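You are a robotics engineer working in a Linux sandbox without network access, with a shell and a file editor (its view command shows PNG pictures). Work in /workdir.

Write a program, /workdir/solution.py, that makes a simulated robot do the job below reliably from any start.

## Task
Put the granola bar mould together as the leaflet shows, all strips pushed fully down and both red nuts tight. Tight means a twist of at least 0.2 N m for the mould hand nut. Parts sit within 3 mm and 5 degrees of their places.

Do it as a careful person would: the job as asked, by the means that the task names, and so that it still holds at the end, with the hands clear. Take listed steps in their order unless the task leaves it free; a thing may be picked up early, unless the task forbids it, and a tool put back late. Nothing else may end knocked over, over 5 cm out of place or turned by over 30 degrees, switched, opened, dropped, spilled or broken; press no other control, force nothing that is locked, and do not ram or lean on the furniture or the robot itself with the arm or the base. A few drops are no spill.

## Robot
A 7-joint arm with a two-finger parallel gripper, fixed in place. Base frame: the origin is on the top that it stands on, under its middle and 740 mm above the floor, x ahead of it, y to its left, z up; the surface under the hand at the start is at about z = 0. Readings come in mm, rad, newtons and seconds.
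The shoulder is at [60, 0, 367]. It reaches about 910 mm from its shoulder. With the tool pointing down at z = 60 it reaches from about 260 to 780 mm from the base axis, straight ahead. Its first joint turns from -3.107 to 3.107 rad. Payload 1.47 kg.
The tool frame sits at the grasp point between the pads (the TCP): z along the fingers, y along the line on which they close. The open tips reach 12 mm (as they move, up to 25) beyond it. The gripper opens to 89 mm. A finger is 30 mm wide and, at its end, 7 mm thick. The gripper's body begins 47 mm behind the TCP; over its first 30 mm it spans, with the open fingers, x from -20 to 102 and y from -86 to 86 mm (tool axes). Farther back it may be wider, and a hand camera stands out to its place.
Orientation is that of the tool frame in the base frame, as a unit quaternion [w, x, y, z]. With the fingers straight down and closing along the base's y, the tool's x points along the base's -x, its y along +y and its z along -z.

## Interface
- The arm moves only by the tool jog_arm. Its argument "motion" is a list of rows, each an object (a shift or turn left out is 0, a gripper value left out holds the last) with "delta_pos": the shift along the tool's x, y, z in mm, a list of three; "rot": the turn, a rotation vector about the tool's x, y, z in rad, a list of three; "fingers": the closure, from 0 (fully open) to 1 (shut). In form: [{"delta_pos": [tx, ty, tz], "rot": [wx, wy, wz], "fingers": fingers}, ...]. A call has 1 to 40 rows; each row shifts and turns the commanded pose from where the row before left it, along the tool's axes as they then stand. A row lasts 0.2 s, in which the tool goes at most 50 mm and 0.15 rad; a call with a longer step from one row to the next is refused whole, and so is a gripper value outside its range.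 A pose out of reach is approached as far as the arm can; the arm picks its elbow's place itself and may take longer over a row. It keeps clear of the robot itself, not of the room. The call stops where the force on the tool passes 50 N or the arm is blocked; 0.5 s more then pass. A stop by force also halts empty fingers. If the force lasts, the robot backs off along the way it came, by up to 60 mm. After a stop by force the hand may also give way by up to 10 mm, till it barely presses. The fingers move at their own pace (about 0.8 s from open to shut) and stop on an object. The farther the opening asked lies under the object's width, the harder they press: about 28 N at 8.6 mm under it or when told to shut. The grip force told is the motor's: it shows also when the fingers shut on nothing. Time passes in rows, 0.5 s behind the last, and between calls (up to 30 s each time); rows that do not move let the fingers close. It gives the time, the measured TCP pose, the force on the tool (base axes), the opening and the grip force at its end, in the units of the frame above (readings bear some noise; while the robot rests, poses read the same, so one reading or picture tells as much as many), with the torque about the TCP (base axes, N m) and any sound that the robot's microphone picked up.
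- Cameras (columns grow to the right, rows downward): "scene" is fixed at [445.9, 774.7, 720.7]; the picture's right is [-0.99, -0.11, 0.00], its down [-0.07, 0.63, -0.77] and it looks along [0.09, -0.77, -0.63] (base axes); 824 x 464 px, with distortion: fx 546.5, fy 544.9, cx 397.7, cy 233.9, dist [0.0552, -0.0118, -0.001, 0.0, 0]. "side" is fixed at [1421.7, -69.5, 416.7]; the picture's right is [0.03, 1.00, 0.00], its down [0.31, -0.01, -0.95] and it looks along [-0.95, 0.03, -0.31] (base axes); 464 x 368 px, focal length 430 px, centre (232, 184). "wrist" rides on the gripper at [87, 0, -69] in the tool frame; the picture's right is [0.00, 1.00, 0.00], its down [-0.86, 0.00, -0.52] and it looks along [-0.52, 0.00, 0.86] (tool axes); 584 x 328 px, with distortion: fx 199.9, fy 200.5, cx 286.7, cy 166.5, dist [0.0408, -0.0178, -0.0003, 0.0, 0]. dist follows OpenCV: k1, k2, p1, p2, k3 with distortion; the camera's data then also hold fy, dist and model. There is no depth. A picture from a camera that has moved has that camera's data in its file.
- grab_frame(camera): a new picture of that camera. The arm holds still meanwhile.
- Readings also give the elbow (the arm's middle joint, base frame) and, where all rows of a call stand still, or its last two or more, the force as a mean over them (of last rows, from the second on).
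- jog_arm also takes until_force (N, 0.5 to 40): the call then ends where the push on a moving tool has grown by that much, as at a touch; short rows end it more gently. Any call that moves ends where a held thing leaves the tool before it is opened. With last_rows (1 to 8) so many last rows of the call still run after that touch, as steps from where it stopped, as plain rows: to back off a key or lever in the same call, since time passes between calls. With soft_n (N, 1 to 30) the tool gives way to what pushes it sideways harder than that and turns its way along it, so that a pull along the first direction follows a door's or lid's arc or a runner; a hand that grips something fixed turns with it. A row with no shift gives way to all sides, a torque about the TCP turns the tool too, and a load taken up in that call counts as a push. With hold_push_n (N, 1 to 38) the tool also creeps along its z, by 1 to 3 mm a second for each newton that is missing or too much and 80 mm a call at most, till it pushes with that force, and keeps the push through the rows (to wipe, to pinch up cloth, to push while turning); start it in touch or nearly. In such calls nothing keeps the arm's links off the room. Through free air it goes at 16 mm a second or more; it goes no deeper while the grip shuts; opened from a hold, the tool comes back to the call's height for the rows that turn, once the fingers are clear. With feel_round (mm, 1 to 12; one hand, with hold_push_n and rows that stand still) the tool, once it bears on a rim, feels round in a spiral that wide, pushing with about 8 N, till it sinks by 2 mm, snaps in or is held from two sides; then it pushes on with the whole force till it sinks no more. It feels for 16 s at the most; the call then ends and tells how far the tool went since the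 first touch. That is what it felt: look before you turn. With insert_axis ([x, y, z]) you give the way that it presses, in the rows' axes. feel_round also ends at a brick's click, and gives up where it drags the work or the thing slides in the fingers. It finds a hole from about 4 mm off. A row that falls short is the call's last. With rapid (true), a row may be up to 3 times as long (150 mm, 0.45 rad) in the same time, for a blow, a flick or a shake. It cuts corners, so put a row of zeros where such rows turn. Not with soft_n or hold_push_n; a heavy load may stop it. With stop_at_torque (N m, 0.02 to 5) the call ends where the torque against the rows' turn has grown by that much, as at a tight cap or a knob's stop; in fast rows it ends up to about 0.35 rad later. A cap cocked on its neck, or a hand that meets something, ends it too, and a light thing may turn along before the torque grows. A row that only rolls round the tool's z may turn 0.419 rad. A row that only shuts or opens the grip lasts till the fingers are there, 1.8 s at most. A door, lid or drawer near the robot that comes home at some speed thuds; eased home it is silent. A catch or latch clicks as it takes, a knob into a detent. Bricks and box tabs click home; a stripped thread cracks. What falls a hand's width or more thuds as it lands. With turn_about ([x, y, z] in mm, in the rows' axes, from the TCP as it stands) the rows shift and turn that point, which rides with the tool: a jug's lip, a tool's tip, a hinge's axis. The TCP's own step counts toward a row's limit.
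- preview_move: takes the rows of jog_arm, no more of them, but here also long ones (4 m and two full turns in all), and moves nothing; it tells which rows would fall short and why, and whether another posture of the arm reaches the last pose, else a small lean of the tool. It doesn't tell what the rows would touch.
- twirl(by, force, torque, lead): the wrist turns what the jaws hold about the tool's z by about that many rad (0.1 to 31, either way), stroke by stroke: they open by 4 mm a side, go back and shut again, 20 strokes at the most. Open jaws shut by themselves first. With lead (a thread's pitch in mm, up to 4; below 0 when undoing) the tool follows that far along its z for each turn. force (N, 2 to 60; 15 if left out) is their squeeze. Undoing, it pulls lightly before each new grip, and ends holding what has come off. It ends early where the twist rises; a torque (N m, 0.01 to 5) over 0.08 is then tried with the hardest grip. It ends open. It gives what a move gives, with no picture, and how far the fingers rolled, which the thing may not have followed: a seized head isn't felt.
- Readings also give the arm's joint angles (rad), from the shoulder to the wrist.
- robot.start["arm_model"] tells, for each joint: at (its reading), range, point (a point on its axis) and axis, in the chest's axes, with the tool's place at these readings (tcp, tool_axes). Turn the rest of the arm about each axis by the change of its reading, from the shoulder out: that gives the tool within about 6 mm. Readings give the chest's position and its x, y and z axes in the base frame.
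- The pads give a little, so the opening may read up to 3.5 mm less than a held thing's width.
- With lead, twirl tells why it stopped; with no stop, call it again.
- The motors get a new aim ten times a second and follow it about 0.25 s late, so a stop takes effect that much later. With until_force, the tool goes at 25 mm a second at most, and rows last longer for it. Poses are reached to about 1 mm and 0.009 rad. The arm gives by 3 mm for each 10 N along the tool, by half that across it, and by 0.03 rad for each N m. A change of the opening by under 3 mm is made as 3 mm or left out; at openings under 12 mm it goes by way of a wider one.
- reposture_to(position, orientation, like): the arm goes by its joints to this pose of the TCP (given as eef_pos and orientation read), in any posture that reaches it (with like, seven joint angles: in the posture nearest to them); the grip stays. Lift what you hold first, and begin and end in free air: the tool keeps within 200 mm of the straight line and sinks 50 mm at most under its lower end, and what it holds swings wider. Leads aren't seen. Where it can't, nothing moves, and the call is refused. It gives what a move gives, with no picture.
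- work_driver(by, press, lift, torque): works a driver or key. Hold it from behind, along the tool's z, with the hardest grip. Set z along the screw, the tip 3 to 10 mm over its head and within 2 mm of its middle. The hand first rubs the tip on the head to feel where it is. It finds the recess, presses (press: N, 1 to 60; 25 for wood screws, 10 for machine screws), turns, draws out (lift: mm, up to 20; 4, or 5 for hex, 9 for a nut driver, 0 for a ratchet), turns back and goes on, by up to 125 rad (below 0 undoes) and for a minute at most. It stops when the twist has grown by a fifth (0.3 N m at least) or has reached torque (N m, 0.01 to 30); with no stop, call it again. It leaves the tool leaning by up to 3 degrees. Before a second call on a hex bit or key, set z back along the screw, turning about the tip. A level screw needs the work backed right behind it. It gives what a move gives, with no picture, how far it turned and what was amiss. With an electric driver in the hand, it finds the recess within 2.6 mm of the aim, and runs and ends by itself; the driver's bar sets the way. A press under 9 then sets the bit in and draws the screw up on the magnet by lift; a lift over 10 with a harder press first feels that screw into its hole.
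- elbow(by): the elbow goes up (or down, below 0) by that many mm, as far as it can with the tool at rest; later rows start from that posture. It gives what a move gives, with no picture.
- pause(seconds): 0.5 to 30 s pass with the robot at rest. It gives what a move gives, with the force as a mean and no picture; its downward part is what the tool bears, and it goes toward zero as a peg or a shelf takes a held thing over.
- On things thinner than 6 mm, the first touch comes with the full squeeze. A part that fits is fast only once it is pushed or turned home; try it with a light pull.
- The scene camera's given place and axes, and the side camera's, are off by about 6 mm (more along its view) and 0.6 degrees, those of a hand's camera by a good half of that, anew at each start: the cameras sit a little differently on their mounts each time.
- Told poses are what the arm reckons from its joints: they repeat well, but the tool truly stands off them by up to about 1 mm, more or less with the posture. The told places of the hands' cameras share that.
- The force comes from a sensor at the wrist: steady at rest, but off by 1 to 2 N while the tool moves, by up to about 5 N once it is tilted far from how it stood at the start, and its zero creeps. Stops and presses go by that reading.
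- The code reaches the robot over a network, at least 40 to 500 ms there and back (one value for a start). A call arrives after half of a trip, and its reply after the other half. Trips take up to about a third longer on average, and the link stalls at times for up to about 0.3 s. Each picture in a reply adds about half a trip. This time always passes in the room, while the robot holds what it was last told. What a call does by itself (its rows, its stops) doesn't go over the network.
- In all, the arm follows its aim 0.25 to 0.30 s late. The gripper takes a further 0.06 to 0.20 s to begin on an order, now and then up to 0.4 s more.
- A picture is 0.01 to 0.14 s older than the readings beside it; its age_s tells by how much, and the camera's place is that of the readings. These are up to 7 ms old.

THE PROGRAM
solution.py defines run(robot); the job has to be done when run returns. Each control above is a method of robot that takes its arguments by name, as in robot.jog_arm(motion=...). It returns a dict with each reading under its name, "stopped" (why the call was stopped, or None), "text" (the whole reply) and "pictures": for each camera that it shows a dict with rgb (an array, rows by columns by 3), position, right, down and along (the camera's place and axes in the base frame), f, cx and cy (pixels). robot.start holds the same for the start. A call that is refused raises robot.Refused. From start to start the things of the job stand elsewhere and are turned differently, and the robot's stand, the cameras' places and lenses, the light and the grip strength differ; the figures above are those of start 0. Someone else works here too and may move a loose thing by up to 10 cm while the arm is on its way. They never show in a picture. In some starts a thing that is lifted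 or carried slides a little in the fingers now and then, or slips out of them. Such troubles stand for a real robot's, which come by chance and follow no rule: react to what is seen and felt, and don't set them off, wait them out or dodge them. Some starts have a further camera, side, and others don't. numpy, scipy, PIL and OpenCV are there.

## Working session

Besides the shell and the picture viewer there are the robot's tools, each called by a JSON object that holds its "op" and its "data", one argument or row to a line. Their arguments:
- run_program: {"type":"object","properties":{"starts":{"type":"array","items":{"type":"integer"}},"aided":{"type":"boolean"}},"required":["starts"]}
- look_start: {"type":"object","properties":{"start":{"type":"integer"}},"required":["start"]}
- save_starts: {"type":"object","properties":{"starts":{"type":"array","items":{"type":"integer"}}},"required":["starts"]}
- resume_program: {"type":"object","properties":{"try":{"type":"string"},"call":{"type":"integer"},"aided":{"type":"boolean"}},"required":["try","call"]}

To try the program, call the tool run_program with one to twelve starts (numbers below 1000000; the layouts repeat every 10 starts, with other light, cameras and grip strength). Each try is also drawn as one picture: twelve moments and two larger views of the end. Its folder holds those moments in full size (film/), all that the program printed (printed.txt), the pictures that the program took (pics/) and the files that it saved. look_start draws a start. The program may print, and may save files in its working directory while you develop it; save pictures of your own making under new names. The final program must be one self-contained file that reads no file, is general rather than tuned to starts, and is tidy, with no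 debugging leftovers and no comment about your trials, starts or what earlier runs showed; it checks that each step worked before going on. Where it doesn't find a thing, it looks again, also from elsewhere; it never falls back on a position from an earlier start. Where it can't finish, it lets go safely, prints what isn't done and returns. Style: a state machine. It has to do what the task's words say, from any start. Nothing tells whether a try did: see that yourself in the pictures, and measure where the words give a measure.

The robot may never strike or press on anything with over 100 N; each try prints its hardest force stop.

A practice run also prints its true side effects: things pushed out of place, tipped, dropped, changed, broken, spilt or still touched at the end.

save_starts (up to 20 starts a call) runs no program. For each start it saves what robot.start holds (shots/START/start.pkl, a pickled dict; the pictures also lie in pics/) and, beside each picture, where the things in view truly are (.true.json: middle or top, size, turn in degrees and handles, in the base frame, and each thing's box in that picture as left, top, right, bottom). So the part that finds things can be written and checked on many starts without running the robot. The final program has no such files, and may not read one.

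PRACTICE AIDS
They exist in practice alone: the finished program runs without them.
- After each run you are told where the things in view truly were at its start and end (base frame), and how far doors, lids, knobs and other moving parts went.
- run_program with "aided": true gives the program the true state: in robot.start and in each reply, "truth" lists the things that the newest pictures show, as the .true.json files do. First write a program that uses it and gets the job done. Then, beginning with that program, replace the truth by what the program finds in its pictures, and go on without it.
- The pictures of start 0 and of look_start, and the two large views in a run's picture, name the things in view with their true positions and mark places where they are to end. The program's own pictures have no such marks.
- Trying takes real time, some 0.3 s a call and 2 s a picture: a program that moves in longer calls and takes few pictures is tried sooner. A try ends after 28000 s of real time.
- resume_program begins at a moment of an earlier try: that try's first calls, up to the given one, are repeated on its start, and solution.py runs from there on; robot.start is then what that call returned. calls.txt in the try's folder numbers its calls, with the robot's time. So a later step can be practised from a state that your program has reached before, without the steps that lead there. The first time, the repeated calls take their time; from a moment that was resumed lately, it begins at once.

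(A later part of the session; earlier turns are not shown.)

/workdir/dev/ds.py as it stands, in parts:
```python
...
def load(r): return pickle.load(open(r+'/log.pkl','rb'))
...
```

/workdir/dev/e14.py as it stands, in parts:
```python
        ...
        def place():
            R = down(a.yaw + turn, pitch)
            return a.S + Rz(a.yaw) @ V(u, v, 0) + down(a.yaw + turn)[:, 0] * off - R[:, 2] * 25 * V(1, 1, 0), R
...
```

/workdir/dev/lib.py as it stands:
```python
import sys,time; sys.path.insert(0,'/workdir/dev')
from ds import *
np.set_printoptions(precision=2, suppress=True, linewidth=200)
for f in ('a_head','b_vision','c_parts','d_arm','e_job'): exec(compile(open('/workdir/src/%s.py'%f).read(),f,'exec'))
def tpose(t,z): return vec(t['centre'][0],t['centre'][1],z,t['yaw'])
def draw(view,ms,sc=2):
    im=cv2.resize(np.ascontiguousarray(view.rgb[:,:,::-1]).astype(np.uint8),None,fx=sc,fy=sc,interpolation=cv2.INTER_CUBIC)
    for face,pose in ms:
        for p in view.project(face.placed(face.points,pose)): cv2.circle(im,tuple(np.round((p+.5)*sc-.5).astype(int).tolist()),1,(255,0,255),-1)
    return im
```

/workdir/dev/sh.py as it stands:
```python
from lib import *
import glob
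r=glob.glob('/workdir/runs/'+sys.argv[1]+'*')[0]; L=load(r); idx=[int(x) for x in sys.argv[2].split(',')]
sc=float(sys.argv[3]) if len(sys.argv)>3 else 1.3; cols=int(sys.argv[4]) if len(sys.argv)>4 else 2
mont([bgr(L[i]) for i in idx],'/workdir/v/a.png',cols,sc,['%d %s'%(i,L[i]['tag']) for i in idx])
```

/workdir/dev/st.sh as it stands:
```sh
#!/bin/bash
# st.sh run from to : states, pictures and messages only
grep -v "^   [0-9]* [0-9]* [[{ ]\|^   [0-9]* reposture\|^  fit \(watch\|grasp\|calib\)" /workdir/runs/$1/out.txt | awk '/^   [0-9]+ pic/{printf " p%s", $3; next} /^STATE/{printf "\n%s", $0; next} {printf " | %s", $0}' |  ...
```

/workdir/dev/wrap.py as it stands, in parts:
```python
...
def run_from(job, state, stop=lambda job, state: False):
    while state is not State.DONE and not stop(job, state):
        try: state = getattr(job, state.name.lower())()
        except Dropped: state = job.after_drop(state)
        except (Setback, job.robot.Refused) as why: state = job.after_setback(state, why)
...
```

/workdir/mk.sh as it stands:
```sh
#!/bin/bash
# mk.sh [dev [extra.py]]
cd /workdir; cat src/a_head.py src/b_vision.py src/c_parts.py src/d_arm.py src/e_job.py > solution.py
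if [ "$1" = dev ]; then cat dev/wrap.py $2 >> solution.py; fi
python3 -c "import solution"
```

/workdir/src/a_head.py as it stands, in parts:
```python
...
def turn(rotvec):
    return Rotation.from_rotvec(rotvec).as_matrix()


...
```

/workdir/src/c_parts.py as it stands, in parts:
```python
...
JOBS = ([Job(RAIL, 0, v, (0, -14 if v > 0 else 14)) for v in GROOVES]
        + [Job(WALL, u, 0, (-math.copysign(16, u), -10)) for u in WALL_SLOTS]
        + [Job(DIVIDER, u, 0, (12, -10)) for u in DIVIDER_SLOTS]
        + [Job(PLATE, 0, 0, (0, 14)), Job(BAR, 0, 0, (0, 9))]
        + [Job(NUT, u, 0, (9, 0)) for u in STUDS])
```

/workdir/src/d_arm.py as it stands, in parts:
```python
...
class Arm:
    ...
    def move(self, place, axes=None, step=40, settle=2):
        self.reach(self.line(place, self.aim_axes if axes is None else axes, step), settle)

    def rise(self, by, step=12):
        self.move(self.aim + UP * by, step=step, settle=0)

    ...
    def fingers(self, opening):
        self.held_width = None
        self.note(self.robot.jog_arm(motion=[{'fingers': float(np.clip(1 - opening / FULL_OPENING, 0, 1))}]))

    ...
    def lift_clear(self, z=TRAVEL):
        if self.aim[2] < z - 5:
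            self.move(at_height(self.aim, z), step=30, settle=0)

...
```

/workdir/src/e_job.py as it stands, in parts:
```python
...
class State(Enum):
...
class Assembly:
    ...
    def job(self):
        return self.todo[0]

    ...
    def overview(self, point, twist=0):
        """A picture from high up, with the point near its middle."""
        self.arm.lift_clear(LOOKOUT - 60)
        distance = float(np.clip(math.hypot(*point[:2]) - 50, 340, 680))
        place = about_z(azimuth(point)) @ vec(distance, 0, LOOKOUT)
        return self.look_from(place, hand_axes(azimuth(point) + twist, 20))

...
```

View /workdir/v/a.png

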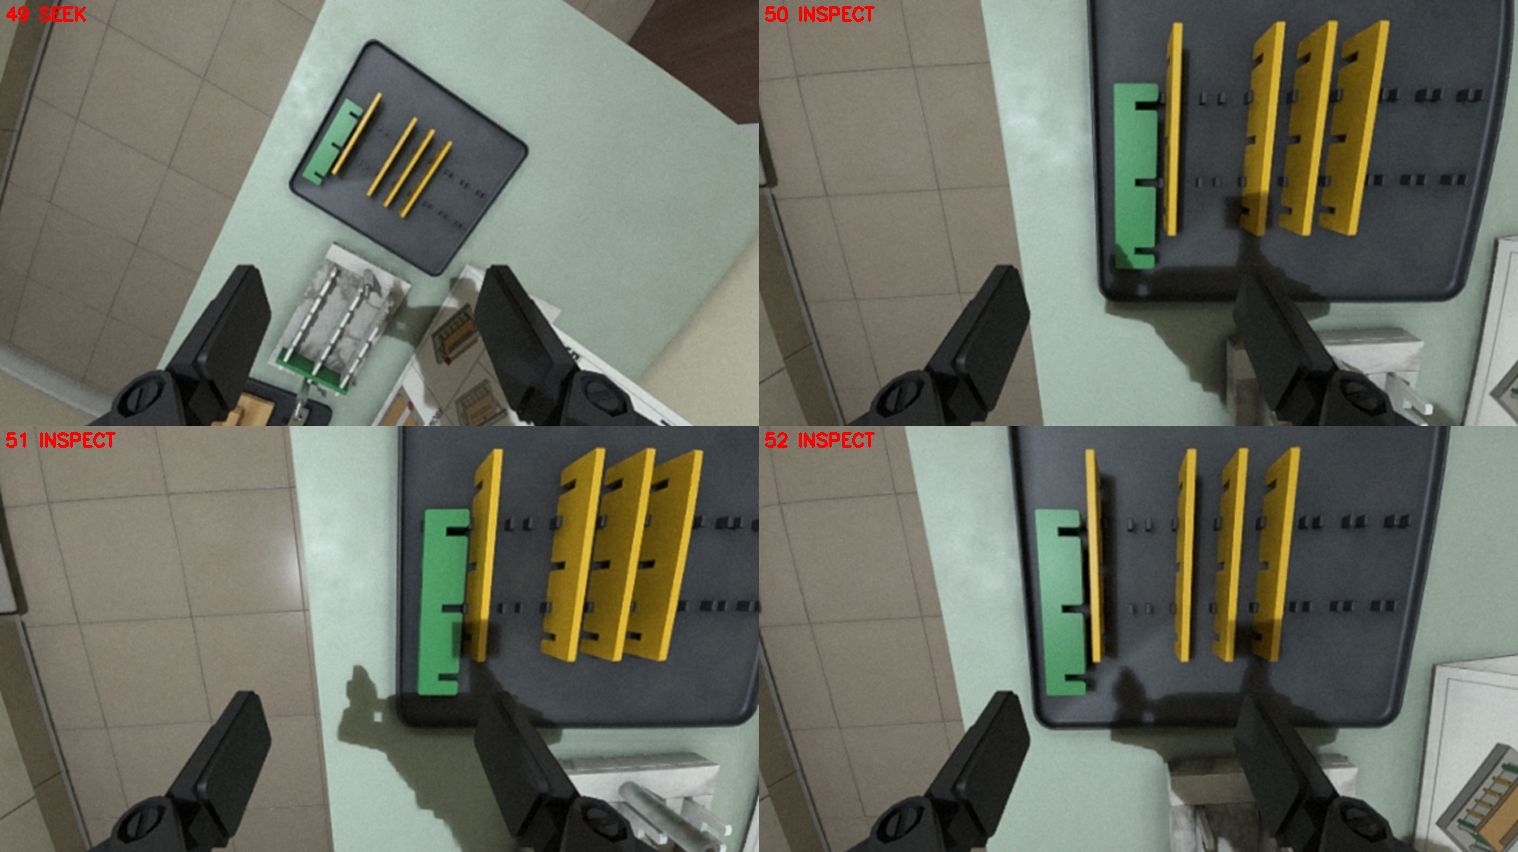

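```bash
cd /workdir; dev/st.sh 029_start41 | cut -c1-190 | sed -n 1,50p; dev/st.sh 029_start44 | cut -c1-190| sed -n 17,24p
```

```text
1:  | PLAN {1: 356.1180839216206, 3: 184.48269387614073, 5: 199.89146468440364}
2: SURVEY long rail call 0 p0 p1 p2
3: CALIBRATE long rail call 9 p3 p4 p5 p6 p7 p8
4: SEEK long rail call 27 p9
5: AIM long rail call 31 [ 605.5 -355.98 39.32 129.65] p10
6: GRASP long rail call 34 [ 604.55 -356.09 38.88 129.54] p11
7: CARRY long rail call 41 p12
8: SEAT long rail call 44 
9: CHECK long rail call 51 | long rail is in place
10: SEEK long rail call 57 p13
11: AIM long rail call 62 [ 653.04 -316.85 39.29 129.64] p14
12: GRASP long rail call 65 [ 652.65 -316.99 38.92 129.58] p15
13: CARRY long rail call 72 | FORCED DROP long rail [ 524.4 -141.1 186.5] | long rail: slipped out of the fingers in CARRY
14: SEEK long rail call 78 p16
15: AIM long rail call 82 [ 629.28 -336.71 34.51 129.59] p17
16: GRASP long rail call 85 [ 628.54 -336.49 38.55 129.56] p18
17: CARRY long rail call 92 p19
18: SEAT long rail call 95 | SEAT: the long rail does not go into its seat
19: PUT_BACK long rail call 119 
20: SEEK long rail call 127 p20
21: AIM long rail call 132 [ 629.07 -336.48 34.94 129.63] p21
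22: GRASP long rail call 135 [ 628.96 -337.34 38.87 129.49] p22
23: CARRY long rail call 142 p23
24: SEAT long rail call 145 | SEAT: the arm fell short of its aim (out of reach)
25: CARRY long rail call 169 p24
26: SEAT long rail call 172 | SEAT: the long rail does not go into its seat
27: PUT_BACK long rail call 196 
28: SEEK long rail call 204 p25
29: AIM long rail call 209 [ 630.37 -338.29 39.63 129.34] p26
30: GRASP long rail call 212 [ 629.11 -337.8 38.49 129.22] p27
31: CARRY long rail call 219 p28
32: SEAT long rail call 222 | SEAT: the long rail does not go into its seat
33: CARRY long rail call 246 p29
34: SEAT long rail call 250 | SEAT: the long rail does not go into its seat
35: PUT_BACK long rail call 274 
36: SEEK long rail call 282 p30
37: AIM long rail call 287 [ 629.06 -336.45 40.97 129.42] p31
38: GRASP long rail call 290 [ 630.18 -338.27 38.45 129.31] p32
39: CARRY long rail call 297 p33
40: SEAT long rail call 300 | SEAT: the long rail does not go into its seat
41: CARRY long rail call 324 p34
42: SEAT long rail call 328 | SEAT: the long rail does not go into its seat
43: PUT_BACK long rail call 352 
44: FINISH long rail call 359 | not done: long rail, long rail, end wall, end wall, divider, divider, divider, divider, pressing plate, clamp bar, nut, nut
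17: CARRY long rail call 91 p19
18: SEAT long rail call 94 
19: CHECK long rail call 101 | long rail is in place
20: SEEK long rail call 107 p20
21: INSPECT long rail call 112 [ 599.17 -349.67 13.5 124.01] p21 p22 | INSPECT: the long rail is no longer where it was seen
22: SEEK long rail call 118 p23
23: INSPECT long rail call 123 [ 599.14 -348.95 13.5 124.03] p24 p25 | INSPECT: the long rail is no longer where it was seen
24: SEEK long rail call 129 p26
```

```bash
cd /workdir/dev; python3 sh.py 029_start41 16,19,20,23; grep -n "^   1[4-6][0-9] " ../runs/029_start41/out.txt | cut -c1-150 | sed -n 6,30p
```

```text
180:   145 pic 23
183:   146 14  [454.7, -82.8, 179.5] F [0.2, 0.0, -0.2] Tz 0.01 w 4.8 t 293.8 J [-25   2  14 142  -1  36  34]  
184:   147 23 {'until_force': 8} [454.8, -82.9, 77.7] F [0.2, 0.2, -0.1] Tz 0.01 w 4.8 t 299.1 J [-22  20   9 142 -10  18  40]  
185:   148 19 {'until_force': 8} [456.1, -83.0, 63.2] F [-0.3, 0.1, 0.7] Tz 0.0 w 4.8 t 302.6 J [-23  23   9 142 -13  16  43] stopped in row 14: the f
186:   149 1  [454.8, -83.1, 67.3] F [0.0, 0.1, -0.3] Tz 0.0 w 4.8 t 303.6 J [-23  22  10 142 -13  17  43]  
187:   150 3  [462.3, -73.7, 66.9] F [0.0, 0.1, -0.3] Tz 0.0 w 4.8 t 304.9 J [-23  23  10 141 -12  17  43]  
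188:   151 10 {'until_force': 5} [463.1, -74.5, 63.2] F [-0.4, 0.0, 0.9] Tz -0.01 w 4.8 t 306.8 J [-22  23  10 141 -12  16  44] stopped in row 6: the 
189:   152 20 {'hold_push_n': 10} [463.8, -73.4, 62.0] F [-0.9, 0.9, 8.0] Tz 0.03 w 4.8 t 311.6 J [-19  23   6 142 -15  14  47]  
190:   153 1  [461.7, -72.9, 62.4] F [-0.5, 0.1, 0.8] Tz 0.01 w 4.8 t 312.5 J [-19  23   7 142 -15  14  47]  
191:   154 3  [459.6, -73.8, 63.3] F [0.5, -0.1, 2.4] Tz 0.02 w 4.8 t 313.9 J [-21  23   8 141 -13  17  45]  
192:   155 9 {'until_force': 5} [459.0, -73.6, 63.2] F [-0.5, -0.1, 1.1] Tz -0.01 w 4.8 t 315.2 J [-20  23   8 141 -13  17  45] stopped in row 3: the 
193:   156 20 {'hold_push_n': 10} [460.6, -73.6, 62.2] F [-0.9, 1.0, 9.7] Tz -0.04 w 4.8 t 320.0 J [-17  23   5 142 -16  14  48]  
194:   157 1  [458.6, -74.0, 62.4] F [0.0, -0.1, 0.4] Tz 0.01 w 4.8 t 320.9 J [-18  23   6 142 -15  14  47]  
195:   158 3  [463.7, -74.1, 63.3] F [-0.5, -0.6, 3.1] Tz -0.04 w 4.8 t 322.3 J [-21  23   9 140 -12  17  44]  
196:   159 9 {'until_force': 5} [463.5, -74.0, 63.5] F [-0.5, 0.2, 1.6] Tz -0.01 w 4.8 t 323.5 J [-21  23   9 140 -12  17  44] stopped in row 3: the f
197:   160 20 {'hold_push_n': 10} [464.7, -74.3, 62.8] F [-0.8, 0.0, 9.6] Tz 0.0 w 4.8 t 328.3 J [-21  23   8 140 -12  16  44]  
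198:   161 1  [462.5, -73.2, 63.1] F [0.7, -0.4, 2.4] Tz 0.01 w 4.8 t 329.3 J [-20  23   8 141 -12  17  44]  
199:   162 3  [461.5, -71.0, 63.1] F [0.1, -0.6, 3.1] Tz 0.0 w 4.8 t 330.7 J [-20  23   8 141 -12  17  45]  
200:   163 9 {'until_force': 5} [461.1, -70.8, 63.2] F [-0.2, -0.1, 1.1] Tz -0.02 w 4.8 t 332.0 J [-20  23   8 141 -12  17  45] stopped in row 3: the 
201:   164 20 {'hold_push_n': 10} [462.4, -70.3, 61.9] F [-1.2, 1.5, 10.2] Tz 0.01 w 4.8 t 336.8 J [-17  23   5 142 -15  15  48]  
202:   165 1  [461.3, -70.4, 62.4] F [0.7, -0.3, 3.1] Tz 0.01 w 4.8 t 337.7 J [-18  23   6 142 -14  15  47]  
203:   166 3  [462.2, -74.8, 63.1] F [-0.7, 0.6, 6.5] Tz -0.01 w 4.8 t 339.1 J [-21  23   9 141 -12  17  43]  
204:   167 9 {'until_force': 5} [461.9, -74.6, 63.1] F [-0.6, 0.2, 1.2] Tz -0.01 w 4.8 t 340.4 J [-21  23   9 141 -12  17  43] stopped in row 3: the f
205:   168 20 {'hold_push_n': 10} [462.3, -75.2, 62.2] F [-1.8, 0.6, 10.7] Tz -0.01 w 4.8 t 345.3 J [-17  23   5 142 -14  14  47]  
206:   169 2  [459.2, -75.2, 63.0] F [-0.1, 0.0, 0.0] Tz 0.01 w 4.8 t 346.5 J [-19  23   6 142 -13  15  45]  
```

View /workdir/v/a.png

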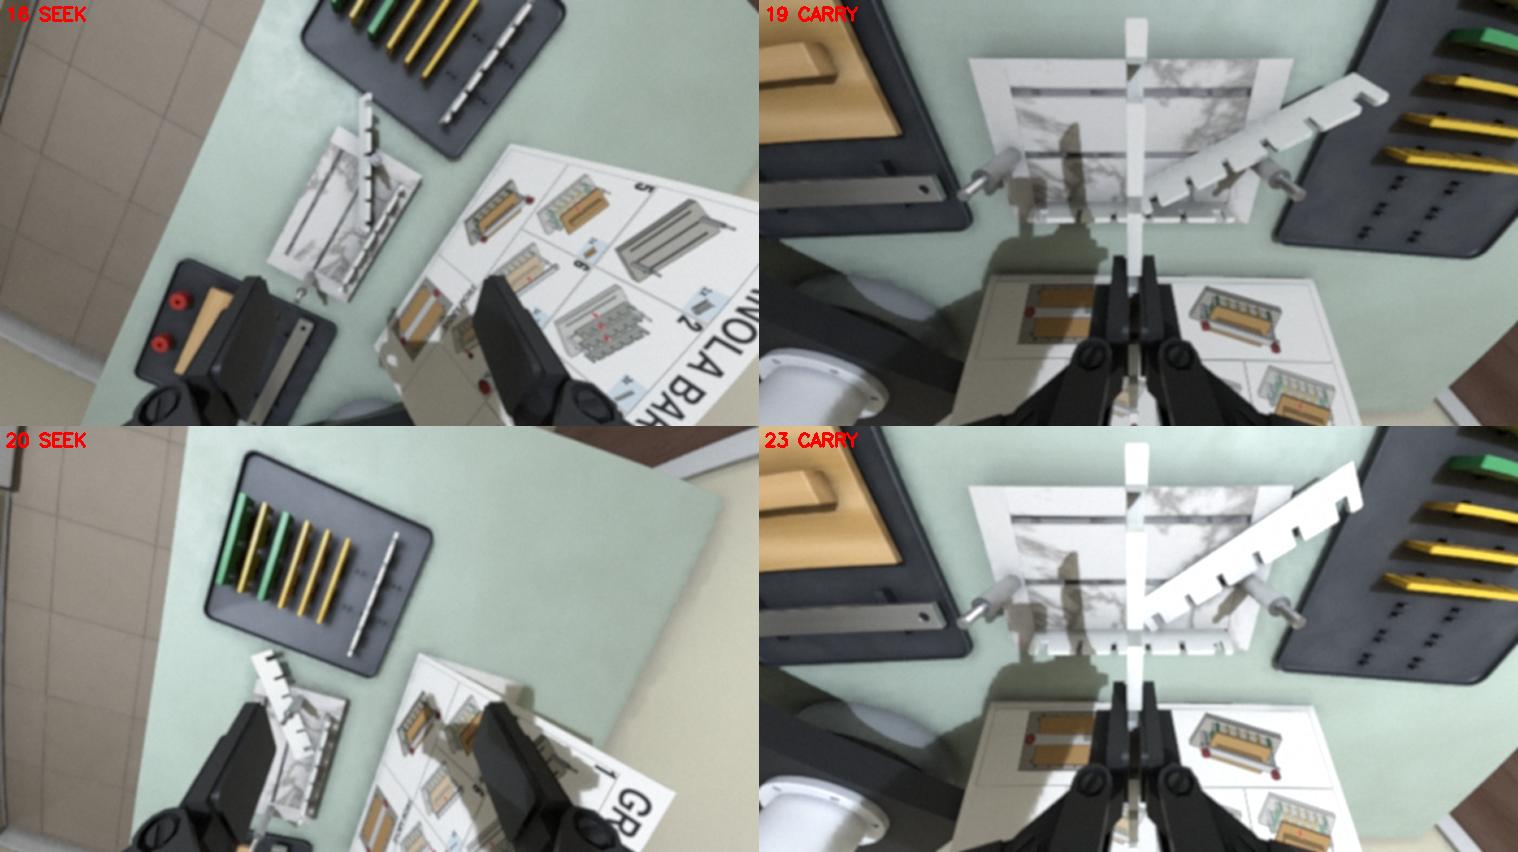

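```bash
cd /workdir/runs; ls; for d in */; do d=${d%/}; if [ -f $d/out.txt ] && ! grep -q PLAN $d/out.txt; then grep -B4 "slipped out" $d/out.txt | grep -v "pic\|fit\|STATE" | cut -c1-175 | sed "s/^/$d /" ; fi; done | head -60; grep -il "slip\|left the" */printed.txt
```

```text
002_start0
003_start0
004_start0
005_start0
006_start3
007_start0
008_start0
009_start0
010_start0
011_start0
012_start1
012_start15
012_start2
012_start3
012_start4
012_start6
013_start0
014_start0
015_start0
016_start0
017_start0
018_start0
019_start10
019_start11
019_start12
019_start13
019_start14
019_start16
019_start17
019_start19
019_start7
019_start8
020_start20
021_start21
021_start27
022_start27
023_start22
023_start23
023_start24
023_start26
023_start28
023_start29
023_start30
023_start31
024_start22
025_start26
026_start26
027_start26
028_start23
029_start40
029_start41
029_start42
029_start44
021_start27    289 1  [646.5, -252.8, 40.5] F [-0.8, 1.4, 0.5] Tz 0.01 w 4.9 t 513.1  
021_start27    291 2  [646.3, -253.3, 62.5] F [-1.2, 1.3, -0.1] Tz -0.01 w 0.0 t 514.8 stopped in row 2: the held thing left the tool; the commanded pose is now t 
021_start27 divider: slipped out of the fingers in GRASP
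023_start23    134 1  [730.2, -209.4, 41.5] F [0.3, -0.8, 0.1] Tz 0.02 w 8.1 t 255.9  
023_start23    136 2  [730.1, -209.6, 64.1] F [0.3, -0.6, -0.3] Tz 0.02 w 0.0 t 257.6 stopped in row 2: the held thing left the tool; the commanded pose is now t 
023_start23 end wall: slipped out of the fingers in GRASP
023_start23 --
023_start23    213 2  [663.7, -276.0, 62.7] F [-0.1, -0.4, -0.1] Tz -0.01 w 4.8 t 398.8  
023_start23    214 4  [664.8, -276.1, 180.8] F [0.1, -0.4, 1.9] Tz -0.02 w 0.0 t 400.2 stopped in row 4: the held thing left the tool; the commanded pose is now t 
023_start23 divider: slipped out of the fingers in CARRY
028_start23   dips [np.float64(96.79023437499997), np.float64(0.14140625000000284)]
028_start23    47 5  [579.8, -25.5, 179.7] F [0.2, -0.3, 0.3] Tz -0.01 w 30.0 t 650.4 J [  4  21  -7 116   4  44  40]  
028_start23    48 14  [457.5, -84.2, 190.0] F [-0.2, -0.2, 0.7] Tz 0.01 w 0.0 t 653.4 J [-10   1  -2 141   1  38 -55] stopped in row 12: the held thing left the tool; the commanded pose i
028_start23 divider: slipped out of the fingers in ERECT
011_start0/printed.txt
012_start6/printed.txt
021_start27/printed.txt
023_start23/printed.txt
028_start23/printed.txt
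029_start40/printed.txt
029_start41/printed.txt
029_start42/printed.txt
029_start44/printed.txt
```

```bash
cd /workdir/runs; for d in 011_start0 012_start6; do grep -i -B3 -A2 "slip\|left the" $d/printed.txt | cut -c1-200 | head -14; echo; done; grep -l "left the" */calls.txt; for d in 012_start6 019_start*; do grep -i "left the" $d/calls.txt | cut -c1-200; done; head -3 023_start23/calls.txt | cut -c1-300
```

```text
roll -3.2 [386.5   3.7 136.3]  F [-0.1, -0.3, 0.3] T [0.08, -0.01, 0.0] w 36.0 0.0 t 344.6  
   J [1.452, -1.016, -1.566, 2.651, -1.285, 1.086, -0.525] [83.0, -253.1, 521.7]
grip [386.3   4.2 137.5]  F [-1.6, -0.2, 4.5] T [0.03, 0.06, -0.03] w 0.0 22.7 t 346.2  [('mean force', [-1.42, -0.28, 3.46])]
roll 3.2 [386.5   3.8 137.4]  F [0.1, -0.1, 1.0] T [0.07, 0.01, 0.0] w 0.0 22.6 t 347.9 stopped in row 2: the held thing left the tool; the commanded pose is now the measured one [('stopped in row 2',
   J [1.45, -0.92, -1.566, 2.655, -1.23, 1.009, 0.171] [84.1, -237.9, 545.2]
grip [386.5   3.9 137.3]  F [0.0, -0.1, 0.3] T [0.04, 0.01, 0.0] w 36.0 0.1 t 349.5  [('mean force', [0.1, -0.4, 0.83])]

   AFTER [-2.06 -0.14 37.  ] -135.0 0
JOB bar divider [662.0, -280.0, 19.0]
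   HAND bar divider held [28.26 -0.7  23.35] yaw 129.0 tilt 0 [4.0, 34.0] w 4.8 26.0
go [ 643.9 -256.7  179.2] err [-0.83  0.11 -0.8 ] [-0.69 -1.44 -0.75] F [-0.2, 0.0, 0.0] T [0.01, -0.01, 0.0] w 0.0 22.7 t 162.5 stopped in row 5: the held thing left the tool; the commanded pose is n
   LOST bar divider at [ 643.9 -256.7  179.2] stopped in row 5: the held thing left the tool; the commanded pose is now the measured one
   NEW lost {'name': 'bar divider', 'centre': [659.0, -273.0, 19.0], 'size': [132.0, 5.0, 30.0], 'yaw': 129.0, 'tilt': 0, 'foot_top_z': [4.0, 34.0]}
[{'name': 'bar divider', 'centre': [759.0, -201.0, 19.0], 'size': [132.0, 5.0, 30.0], 'yaw': 129.0, 'tilt': 0, 'foot_top_z': [4.0, 34.0]}, {'name': 'bar divider', 'centre': [711.0, -240.0, 19.0], 'siz

1 1.7 s jog_arm
2 2.6 s jog_arm
3 6.3 s reposture_to
```

```bash
cd /workdir; cat > dev/x4.py <<'EOF'
# practice only: repeated forced drops of plate, bar and nut
def dev_main(job):
    arm = job.arm; rng = np.random.default_rng(int(abs(job.robot.start['eef_pos'][0] * 1000)))
    run_from(job, State.SURVEY, lambda job, state: state is State.SEEK)
    for k, heights in ((11, (100, 180, 180, 180, 140, 180)), (10, (100, 180, 180)), (9, (100, 180, 180))):
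        job.todo = JOBS[k:]; job.fallen = False
        for z in heights:
            job.setbacks = 5
            done = []
            run_from(job, State.SEEK, lambda job, state: (state is State.CARRY and not done.append(1)) or state is State.FINISH)
            if not done: print('NOT RECOVERED', job.job.part.name); break
            arm.lift_clear(z); w = arm.held_width; arm.held_width = None
            arm.move(arm.aim, arm.aim_axes @ turn([rng.uniform(-.05, .05), rng.uniform(-.1, .1), 0]), settle=0)
            arm.fingers(w + 10); arm.rise(25); job.fallen = True; job.last_seen[job.job.part] = arm.place.copy()
            arm.fingers(88); job.overview(arm.place)
            for t in job.robot.log[-1]['truth']:
                if ('nut', 'bar', 'plate')[11 - k] in t['name'] and 'divider' not in t['name']: print('DROP', z, t['name'], t.get('centre'), t.get('yaw'), t.get('tilt'))
EOF
python3 - <<'EOF'
import pickle
L=pickle.load(open('/workdir/runs/019_start10/log.pkl','rb'))
for e in L:
    if e.get('truth'):
        for t in e['truth']: print({k:v for k,v in t.items() if k!='box'})
        break
EOF
sed -i 's/L\[-12:\]/L[-30:]/' dev/wrap.py; ./mk.sh dev dev/x4.py
```

```text
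{'name': 'end wall', 'centre': [779.0, -174.0, 19.0], 'size': [132.0, 8.0, 30.0], 'yaw': 132.0, 'tilt': 0, 'foot_top_z': [4.0, 34.0]}
{'name': 'bar divider', 'centre': [756.0, -195.0, 19.0], 'size': [132.0, 5.0, 30.0], 'yaw': 132.0, 'tilt': 0, 'foot_top_z': [4.0, 34.0]}
{'name': 'end wall', 'centre': [733.0, -216.0, 19.0], 'size': [132.0, 8.0, 30.0], 'yaw': 132.0, 'tilt': 0, 'foot_top_z': [4.0, 34.0]}
{'name': 'bar divider', 'centre': [710.0, -236.0, 19.0], 'size': [132.0, 5.0, 30.0], 'yaw': 132.0, 'tilt': 0, 'foot_top_z': [4.0, 34.0]}
{'name': 'bar divider', 'centre': [687.0, -257.0, 19.0], 'size': [132.0, 5.0, 30.0], 'yaw': 132.0, 'tilt': 0, 'foot_top_z': [4.0, 34.0]}
{'name': 'bar divider', 'centre': [664.0, -278.0, 19.0], 'size': [132.0, 5.0, 30.0], 'yaw': 132.0, 'tilt': 0, 'foot_top_z': [4.0, 34.0]}
{'name': 'long rail', 'centre': [641.0, -299.0, 22.0], 'size': [194.0, 5.0, 36.0], 'yaw': 132.0, 'tilt': 0, 'foot_top_z': [4.0, 40.0]}
{'name': 'long rail', 'centre': [618.0, -319.0, 22.0], 'size': [194.0, 5.0, 36.0], 'yaw': 132.0, 'tilt': 0, 'foot_top_z': [4.0, 40.0]}
{'name': 'long rail', 'centre': [595.0, -340.0, 22.0], 'size': [194.0, 5.0, 36.0], 'yaw': 132.0, 'tilt': 0, 'foot_top_z': [4.0, 40.0]}
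{'name': 'pressing plate', 'centre': [307.0, 192.0, 21.0], 'size': [180.0, 120.0, 33.0], 'yaw': 140.0, 'tilt': 0, 'foot_top_z': [4.0, 37.0]}
{'name': 'clamp bar', 'centre': [225.0, 117.0, 20.0], 'size': [242.0, 26.0, 8.0], 'yaw': 140.0, 'tilt': 0, 'foot_top_z': [16.0, 24.0]}
{'name': 'mould hand nut', 'centre': [404.0, 239.0, 14.0], 'size': [27.0, 26.0, 20.0], 'yaw': 140.0, 'tilt': 0, 'foot_top_z': [4.0, 24.0]}
{'name': 'mould hand nut', 'centre': [335.0, 296.0, 14.0], 'size': [27.0, 26.0, 20.0], 'yaw': 140.0, 'tilt': 0, 'foot_top_z': [4.0, 24.0]}
{'name': 'bar mould slab', 'centre': [463.0, -74.0, 53.0], 'size': [250.0, 150.0, 106.0], 'yaw': 135.0, 'tilt': 0, 'foot_top_z': [0.0, 106.0]}
{'name': 'bar mould leaflet', 'centre': [283.0, -246.0, 133.0], 'size': [420.0, 193.0, 265.0], 'yaw': 137.0, 'tilt': 0, 'foot_top_z': [0.0, 265.0]}
{'name': 'bar mould fittings tray', 'centre': [283.0, 186.0, 8.0], 'size': [260.0, 300.0, 16.0], 'yaw': 140.0, 'tilt': 0, 'foot_top_z': [0.0, 16.0]}
```

{"op": "run_program", "data": {
  "starts": [20,22],
  "aided": true
}}

```text
start 20: the program ran to its end; ended at 365 s after 239 calls; force stops 0; side effects: none; picture: runs/030_start20/film.png
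truly, at the start (base frame, mm): end wall middle [779.0, -174.0, 19.0], turned 132.0 degrees; bar divider middle [756.0, -195.0, 19.0], turned 132.0 degrees; end wall middle [733.0, -216.0, 19.0], turned 132.0 degrees; bar divider middle [710.0, -236.0, 19.0], turned 132.0 degrees; bar divider middle [687.0, -257.0, 19.0], turned 132.0 degrees; bar divider middle [664.0, -278.0, 19.0], turned 132.0 degrees; long rail middle [641.0, -299.0, 22.0], turned 132.0 degrees; long rail middle [618.0, -319.0, 22.0], turned 132.0 degrees; long rail middle [595.0, -340.0, 22.0], turned 132.0 degrees; pressing plate middle [307.0, 192.0, 21.0], turned 140.0 degrees; clamp bar middle [225.0, 117.0, 20.0], turned 140.0 degrees; mould hand nut middle [404.0, 239.0, 14.0], turned 140.0 degrees; mould hand nut middle [335.0, 296.0, 14.0], turned 140.0 degrees; bar mould slab middle [463.0, -74.0, 53.0], turned 135.0 degrees; bar mould fittings tray middle [283.0, 186.0, 8.0], turned 140.0 degrees; bar mould leaflet middle [283.0, -246.0, 133.0], turned 137.0 degrees
truly, at the end (base frame, mm): end wall middle [779.0, -174.0, 19.0], turned 132.0 degrees; bar divider middle [756.0, -195.0, 19.0], turned 132.0 degrees; end wall middle [733.0, -216.0, 19.0], turned 132.0 degrees; bar divider middle [710.0, -236.0, 19.0], turned 132.0 degrees; bar divider middle [687.0, -257.0, 19.0], turned 132.0 degrees; bar divider middle [664.0, -278.0, 19.0], turned 132.0 degrees; long rail middle [641.0, -299.0, 22.0], turned 132.0 degrees; long rail middle [618.0, -319.0, 22.0], turned 132.0 degrees; long rail middle [595.0, -340.0, 22.0], turned 132.0 degrees; pressing plate middle [306.0, 195.0, 21.0], turned 141.0 degrees; clamp bar middle [282.0, 145.0, 23.0], turned 152.0 degrees; mould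 hand nut middle [116.0, 407.0, 13.0], turned -170.0 degrees; mould hand nut middle [241.0, 283.0, 17.0], turned 122.0 degrees; bar mould fittings tray middle [283.0, 183.0, 8.0], turned 140.0 degrees; bar mould slab middle [463.0, -74.0, 53.0], turned 135.0 degrees; bar mould leaflet middle [283.0, -246.0, 133.0], turned 137.0 degrees
DROP 100 mould hand nut [404.0, 235.0, 14.0] 140.0 0
DROP 100 mould hand nut [241.0, 283.0, 17.0] 122.0 90
DROP 180 mould hand nut [116.0, 407.0, 13.0] -170.0 90
DROP 180 mould hand nut [241.0, 283.0, 17.0] 122.0 90
AIM: the nut is no longer where it was seen
AIM: the nut is no longer where it was seen
GRASP: the fingers met something over the nut
NOT RECOVERED nut
DROP 100 clamp bar [286.0, 144.0, 23.0] 141.0 0
DROP 100 bar mould fittings tray [283.0, 183.0, 8.0] 140.0 0
DROP 100 bar mould slab [463.0, -74.0, 53.0] 135.0 0
DROP 180 clamp bar [289.0, 147.0, 23.0] 142.0 0
DROP 180 bar mould fittings tray [283.0, 183.0, 8.0] 140.0 0
DROP 180 bar mould slab [463.0, -74.0, 53.0] 135.0 0
GRASP: the fingers met something over the clamp bar
GRASP: the fingers met something over the clamp bar
GRASP: the fingers met something over the clamp bar
NOT RECOVERED clamp bar
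DROP 100 pressing plate [306.0, 195.0, 21.0] 141.0 0
AIM: the pressing plate is no longer where it was seen
AIM: the pressing plate is no longer where it was seen
AIM: the pressing plate is no longer where it was seen
NOT RECOVERED pressing plate

start 22: the program ran to its end; ended at 354 s after 235 calls; force stops 0; side effects: mould nut0 on the floor; picture: runs/030_start22/film.png
truly, at the start (base frame, mm): end wall middle [769.0, -154.0, 19.0], turned 140.0 degrees; bar divider middle [749.0, -178.0, 19.0], turned 140.0 degrees; end wall middle [729.0, -201.0, 19.0], turned 140.0 degrees; bar divider middle [708.0, -225.0, 19.0], turned 140.0 degrees; bar divider middle [688.0, -249.0, 19.0], turned 140.0 degrees; bar divider middle [668.0, -272.0, 19.0], turned 140.0 degrees; long rail middle [648.0, -296.0, 22.0], turned 140.0 degrees; long rail middle [628.0, -319.0, 22.0], turned 140.0 degrees; long rail middle [608.0, -343.0, 22.0], turned 140.0 degrees; pressing plate middle [306.0, 165.0, 21.0], turned 123.0 degrees; clamp bar middle [205.0, 118.0, 20.0], turned 123.0 degrees; mould hand nut middle [412.0, 181.0, 14.0], turned 123.0 degrees; mould hand nut middle [363.0, 257.0, 14.0], turned 123.0 degrees; bar mould fittings tray middle [281.0, 167.0, 8.0], turned 123.0 degrees
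truly, at the end (base frame, mm): end wall middle [769.0, -154.0, 19.0], turned 140.0 degrees; bar divider middle [749.0, -178.0, 19.0], turned 140.0 degrees; end wall middle [729.0, -201.0, 19.0], turned 140.0 degrees; bar divider middle [708.0, -225.0, 19.0], turned 140.0 degrees; bar divider middle [688.0, -249.0, 19.0], turned 140.0 degrees; bar divider middle [668.0, -272.0, 19.0], turned 140.0 degrees; long rail middle [648.0, -296.0, 22.0], turned 140.0 degrees; long rail middle [628.0, -319.0, 22.0], turned 140.0 degrees; long rail middle [608.0, -343.0, 22.0], turned 140.0 degrees; pressing plate middle [306.0, 166.0, 21.0], turned 124.0 degrees; clamp bar middle [266.0, 154.0, 23.0], turned 123.0 degrees; mould hand nut middle [902.0, 884.0, -727.0], turned -7.0 degrees; mould hand nut middle [299.0, 224.0, 29.0], turned 14.0 degrees; bar mould fittings tray middle [281.0, 167.0, 8.0], turned 123.0 degrees; bar mould slab middle [463.0, -74.0, 53.0], turned 135.0 degrees; bar mould leaflet middle [289.0, -258.0, 133.0], turned 134.0 degrees
DROP 100 mould hand nut [412.0, 181.0, 14.0] 123.0 0
DROP 100 mould hand nut [323.0, 292.0, 14.0] -119.0 0
DROP 180 mould hand nut [412.0, 181.0, 14.0] 123.0 0
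DROP 180 mould hand nut [322.0, 293.0, 14.0] -110.0 0
DROP 180 mould hand nut [412.0, 181.0, 14.0] 123.0 0
DROP 180 mould hand nut [296.0, 224.0, 29.0] 12.0 180
DROP 180 mould hand nut [902.0, 884.0, -727.0] -7.0 90
DROP 180 mould hand nut [296.0, 224.0, 29.0] 12.0 180
AIM: the nut is no longer where it was seen
GRASP: the fingers met something over the nut
AIM: the nut is no longer where it was seen
NOT RECOVERED nut
DROP 100 clamp bar [265.0, 153.0, 23.0] 123.0 0
DROP 100 bar mould fittings tray [281.0, 167.0, 8.0] 123.0 0
DROP 100 bar mould slab [463.0, -74.0, 53.0] 135.0 0
GRASP: the fingers met something over the clamp bar
GRASP: the fingers met something over the clamp bar
GRASP: the fingers met something over the clamp bar
NOT RECOVERED clamp bar
AIM: the pressing plate is no longer where it was seen
AIM: the pressing plate is no longer where it was seen
AIM: the pressing plate is no longer where it was seen
NOT RECOVERED pressing plate
```

```bash
cd /workdir; dev/st.sh 030_start20 | cut -c1-150 | tail -48
```

```text
1: 
2: SURVEY long rail call 0 p0 p1 p2
3: CALIBRATE long rail call 9 p3 p4 p5 p6 p7 p8
4: SEEK nut call 27 p9
5: AIM nut call 31 [334.4 295.35 23.02 0. ] p10
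6: GRASP nut call 34 [333.73 295.12 23.56 0. ] p11 p12 | DROP 100 mould hand nut [404.0, 235.0, 14.0] 140.0 0 | DROP 100 mould hand nut [241.0, 283.0,
7: SEEK nut call 49 p13
8: AIM nut call 52 [403.5 234.37 23.91 0. ] p14
9: GRASP nut call 55 [403.43 234.05 27.8 0. ] p15 p16 | DROP 180 mould hand nut [116.0, 407.0, 13.0] -170.0 90 | DROP 180 mould hand nut [241.0, 283.0
10: SEEK nut call 70 p17
11: AIM nut call 73 [241.44 280.43 23.36 0. ] p18 | AIM: the nut is no longer where it was seen
12: SEEK nut call 76 p19
13: AIM nut call 81 [238.93 280.93 22.67 -0. ] p20 | AIM: the nut is no longer where it was seen
14: SEEK nut call 84 p21
15: AIM nut call 89 [238.72 281.32 22.93 -0. ] p22
16: GRASP nut call 92 [239.7 280.89 19.55 0. ] | GRASP: the fingers met something over the nut | NOT RECOVERED nut
17: SEEK clamp bar call 96 p23
18: AIM clamp bar call 101 [224.51 113.02 22.48 139.95] p24
19: GRASP clamp bar call 104 [223.47 113.75 23.05 139.93] p25 p26 | DROP 100 clamp bar [286.0, 144.0, 23.0] 141.0 0 | DROP 100 bar mould fittings tray
20: SEEK clamp bar call 121 p27
21: AIM clamp bar call 124 [285.48 143.37 26.1 141.31] p28
22: GRASP clamp bar call 127 [284.82 143.53 26.65 141.15] p29 p30 | DROP 180 clamp bar [289.0, 147.0, 23.0] 142.0 0 | DROP 180 bar mould fittings tray
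23: SEEK clamp bar call 143 p31
24: AIM clamp bar call 146 [287.59 146.71 25.76 142.47] p32
25: GRASP clamp bar call 149 [287.25 147.25 26.69 142.38] | GRASP: the fingers met something over the clamp bar
26: SEEK clamp bar call 153 p33
27: AIM clamp bar call 158 [287.86 146.79 25.89 142.46] p34
28: GRASP clamp bar call 161 [287.3 147.09 26.31 142.34] | GRASP: the fingers met something over the clamp bar
29: SEEK clamp bar call 165 p35
30: AIM clamp bar call 170 [287.85 146.66 26.23 142.49] p36
31: GRASP clamp bar call 173 [287.64 147.33 26.63 142.38] | GRASP: the fingers met something over the clamp bar | NOT RECOVERED clamp bar
32: SEEK pressing plate call 177 p37 p38
33: AIM pressing plate call 185 [306.53 188.86 17.99 141. ] p39
34: GRASP pressing plate call 188 [305.69 188.93 17.8 140.88] p40 p41 | DROP 100 pressing plate [306.0, 195.0, 21.0] 141.0 0
35: SEEK pressing plate call 203 p42 p43
36: AIM pressing plate call 209 [305.76 194.47 17.9 140.66] p44 | AIM: the pressing plate is no longer where it was seen
37: SEEK pressing plate call 212 p45 p46 p47
38: AIM pressing plate call 223 [305.37 194.32 17.48 140.67] p48 | AIM: the pressing plate is no longer where it was seen
39: SEEK pressing plate call 228 p49 p50
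40: AIM pressing plate call 236 [305.85 194.63 17.9 140.61] p51 | AIM: the pressing plate is no longer where it was seen | NOT RECOVERED pressing plat
```

```bash
cd /workdir/dev; python3 sh.py 030_start20 10,18,20,32,40,44
```

```text
(no output)
```

View /workdir/v/a.png

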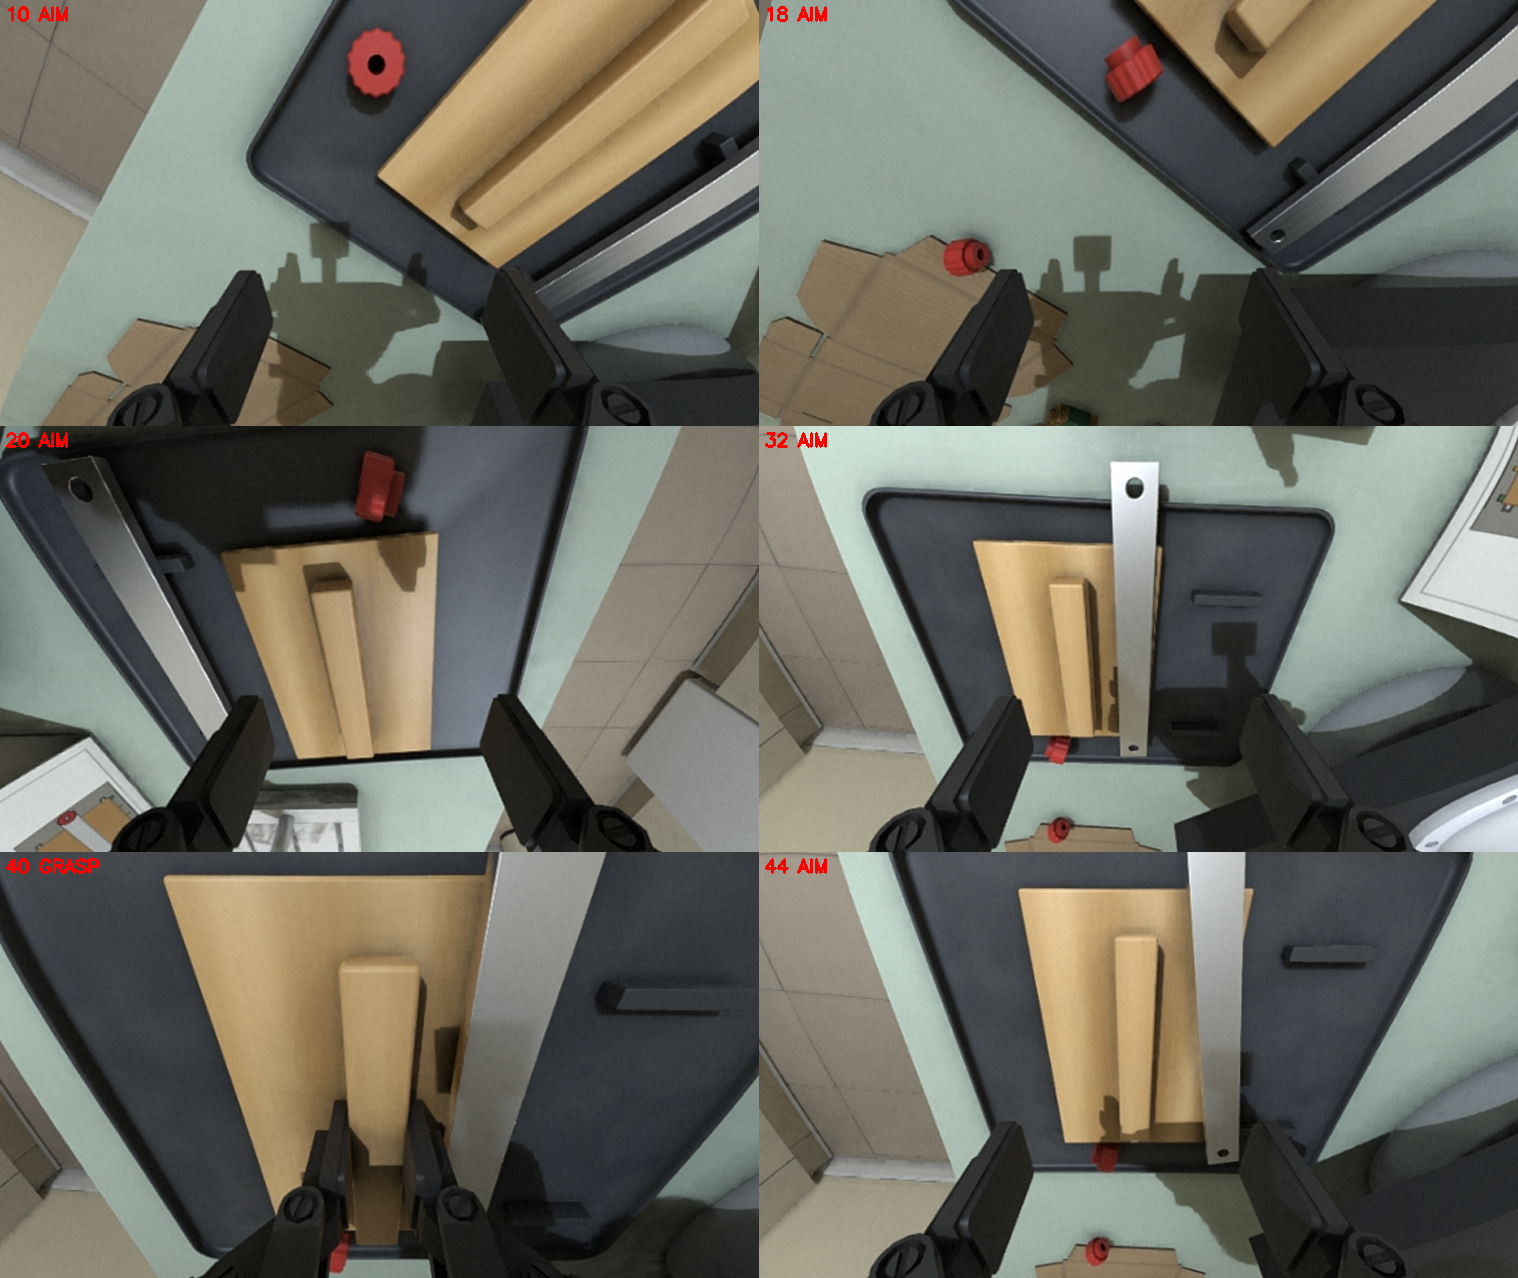

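```bash
cd /workdir; cat > dev/slides.py <<'EOF'
import re,sys,glob
D={'long rail':(52-40+6),'end wall':52-34+30,'divider':48,'pressing plate':60-19+7,'clamp bar':87-24+27,'nut':114-24+12}
for r in sys.argv[1:]:
  for d in sorted(glob.glob('/workdir/runs/'+r+'*')):
    st=part=None; gz=None; out=[]; got=False
    for l in open(d+'/out.txt'):
        m=re.match(r'STATE (\w+) (.*?) call',l)
        if m: st,part=m.groups(); got=False; continue
        if 'slipped' in l: out.append(part[:4]+' LOST')
        m=re.match(r'   \d+ (\d+) (\{.*?\})? ?\[(.*?)\] F .* w ([\d.]+) t',l)
        if not m: continue
        z=float(m.group(3).split(',')[2])
        if st=='GRASP' and m.group(1)=='1' and not m.group(2) and float(m.group(4))<30: gz=z
        if st=='SEAT' and 'stopped' in l and not got and gz: got=True; out.append('%s %.0f'%(part[:4],z-gz-D[part]))
    print(d[-11:],' | '.join(out))
EOF
python3 dev/slides.py 021 023 029
```

```text
021_start21 long 0 | long 0 | long 0 | end  0 | end  1 | divi 0 | divi 1 | divi 0 | divi 0 | pres 0 | clam 2 | nut -0 | nut -0
021_start27 long 0 | long -0 | long 5 | end  0 | end  0 | divi 0 | divi 0 | divi 0 | divi LOST | divi 1 | pres -0 | clam 5 | nut -0 | nut -0
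023_start22 long 4 | long 0 | long -0 | end  1 | end  0 | divi 0 | divi 0 | divi 0 | divi 0 | pres 0 | clam -0 | nut -0 | nut -0
023_start23 long 2 | long 2 | long -0 | end  LOST | end  1 | end  0 | divi LOST | divi 0 | divi 0 | divi 0
023_start24 long -0 | long 14 | long 0 | end  12 | end  0 | divi 0 | divi -0 | divi 2 | divi -0 | pres 5 | clam -0 | nut -0 | nut -0
023_start26 long 1 | long 1 | long 1 | end  1 | end  1 | divi 2 | divi 1 | divi 1 | divi 1 | pres -0 | clam 2 | clam -63 | nut 0 | nut -0
023_start28 long -0 | long 0 | long 0 | end  0 | end  0 | divi 0 | divi -0 | divi 0 | divi 0 | pres -0 | clam 1 | nut 0 | nut -0
023_start29 long -0 | long 1 | long 4 | end  -0 | end  1 | divi -0 | divi -0 | divi -0 | divi -0 | pres 0 | clam -1 | nut 0 | nut 0
023_start30 long 0 | long 0 | long 0 | end  0 | end  -0 | divi 0 | divi 0 | divi 1 | divi 0 | pres 0 | clam -0 | nut -0 | nut -0
023_start31 long 0 | long 0 | long 0 | end  -0 | end  -0 | divi -0 | divi 0 | divi 1 | divi 0 | pres -0 | clam -0 | nut -0 | nut -0
029_start40 long 0 | long 0 | long LOST | long LOST | long 4 | end  LOST | end  2
029_start41 long 4 | long LOST | long 9 | long 5 | long 5 | long 5 | long 5 | long 10 | long 10
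029_start42 long LOST | long 0 | long 0
029_start44 long 0 | long LOST | long -0
```

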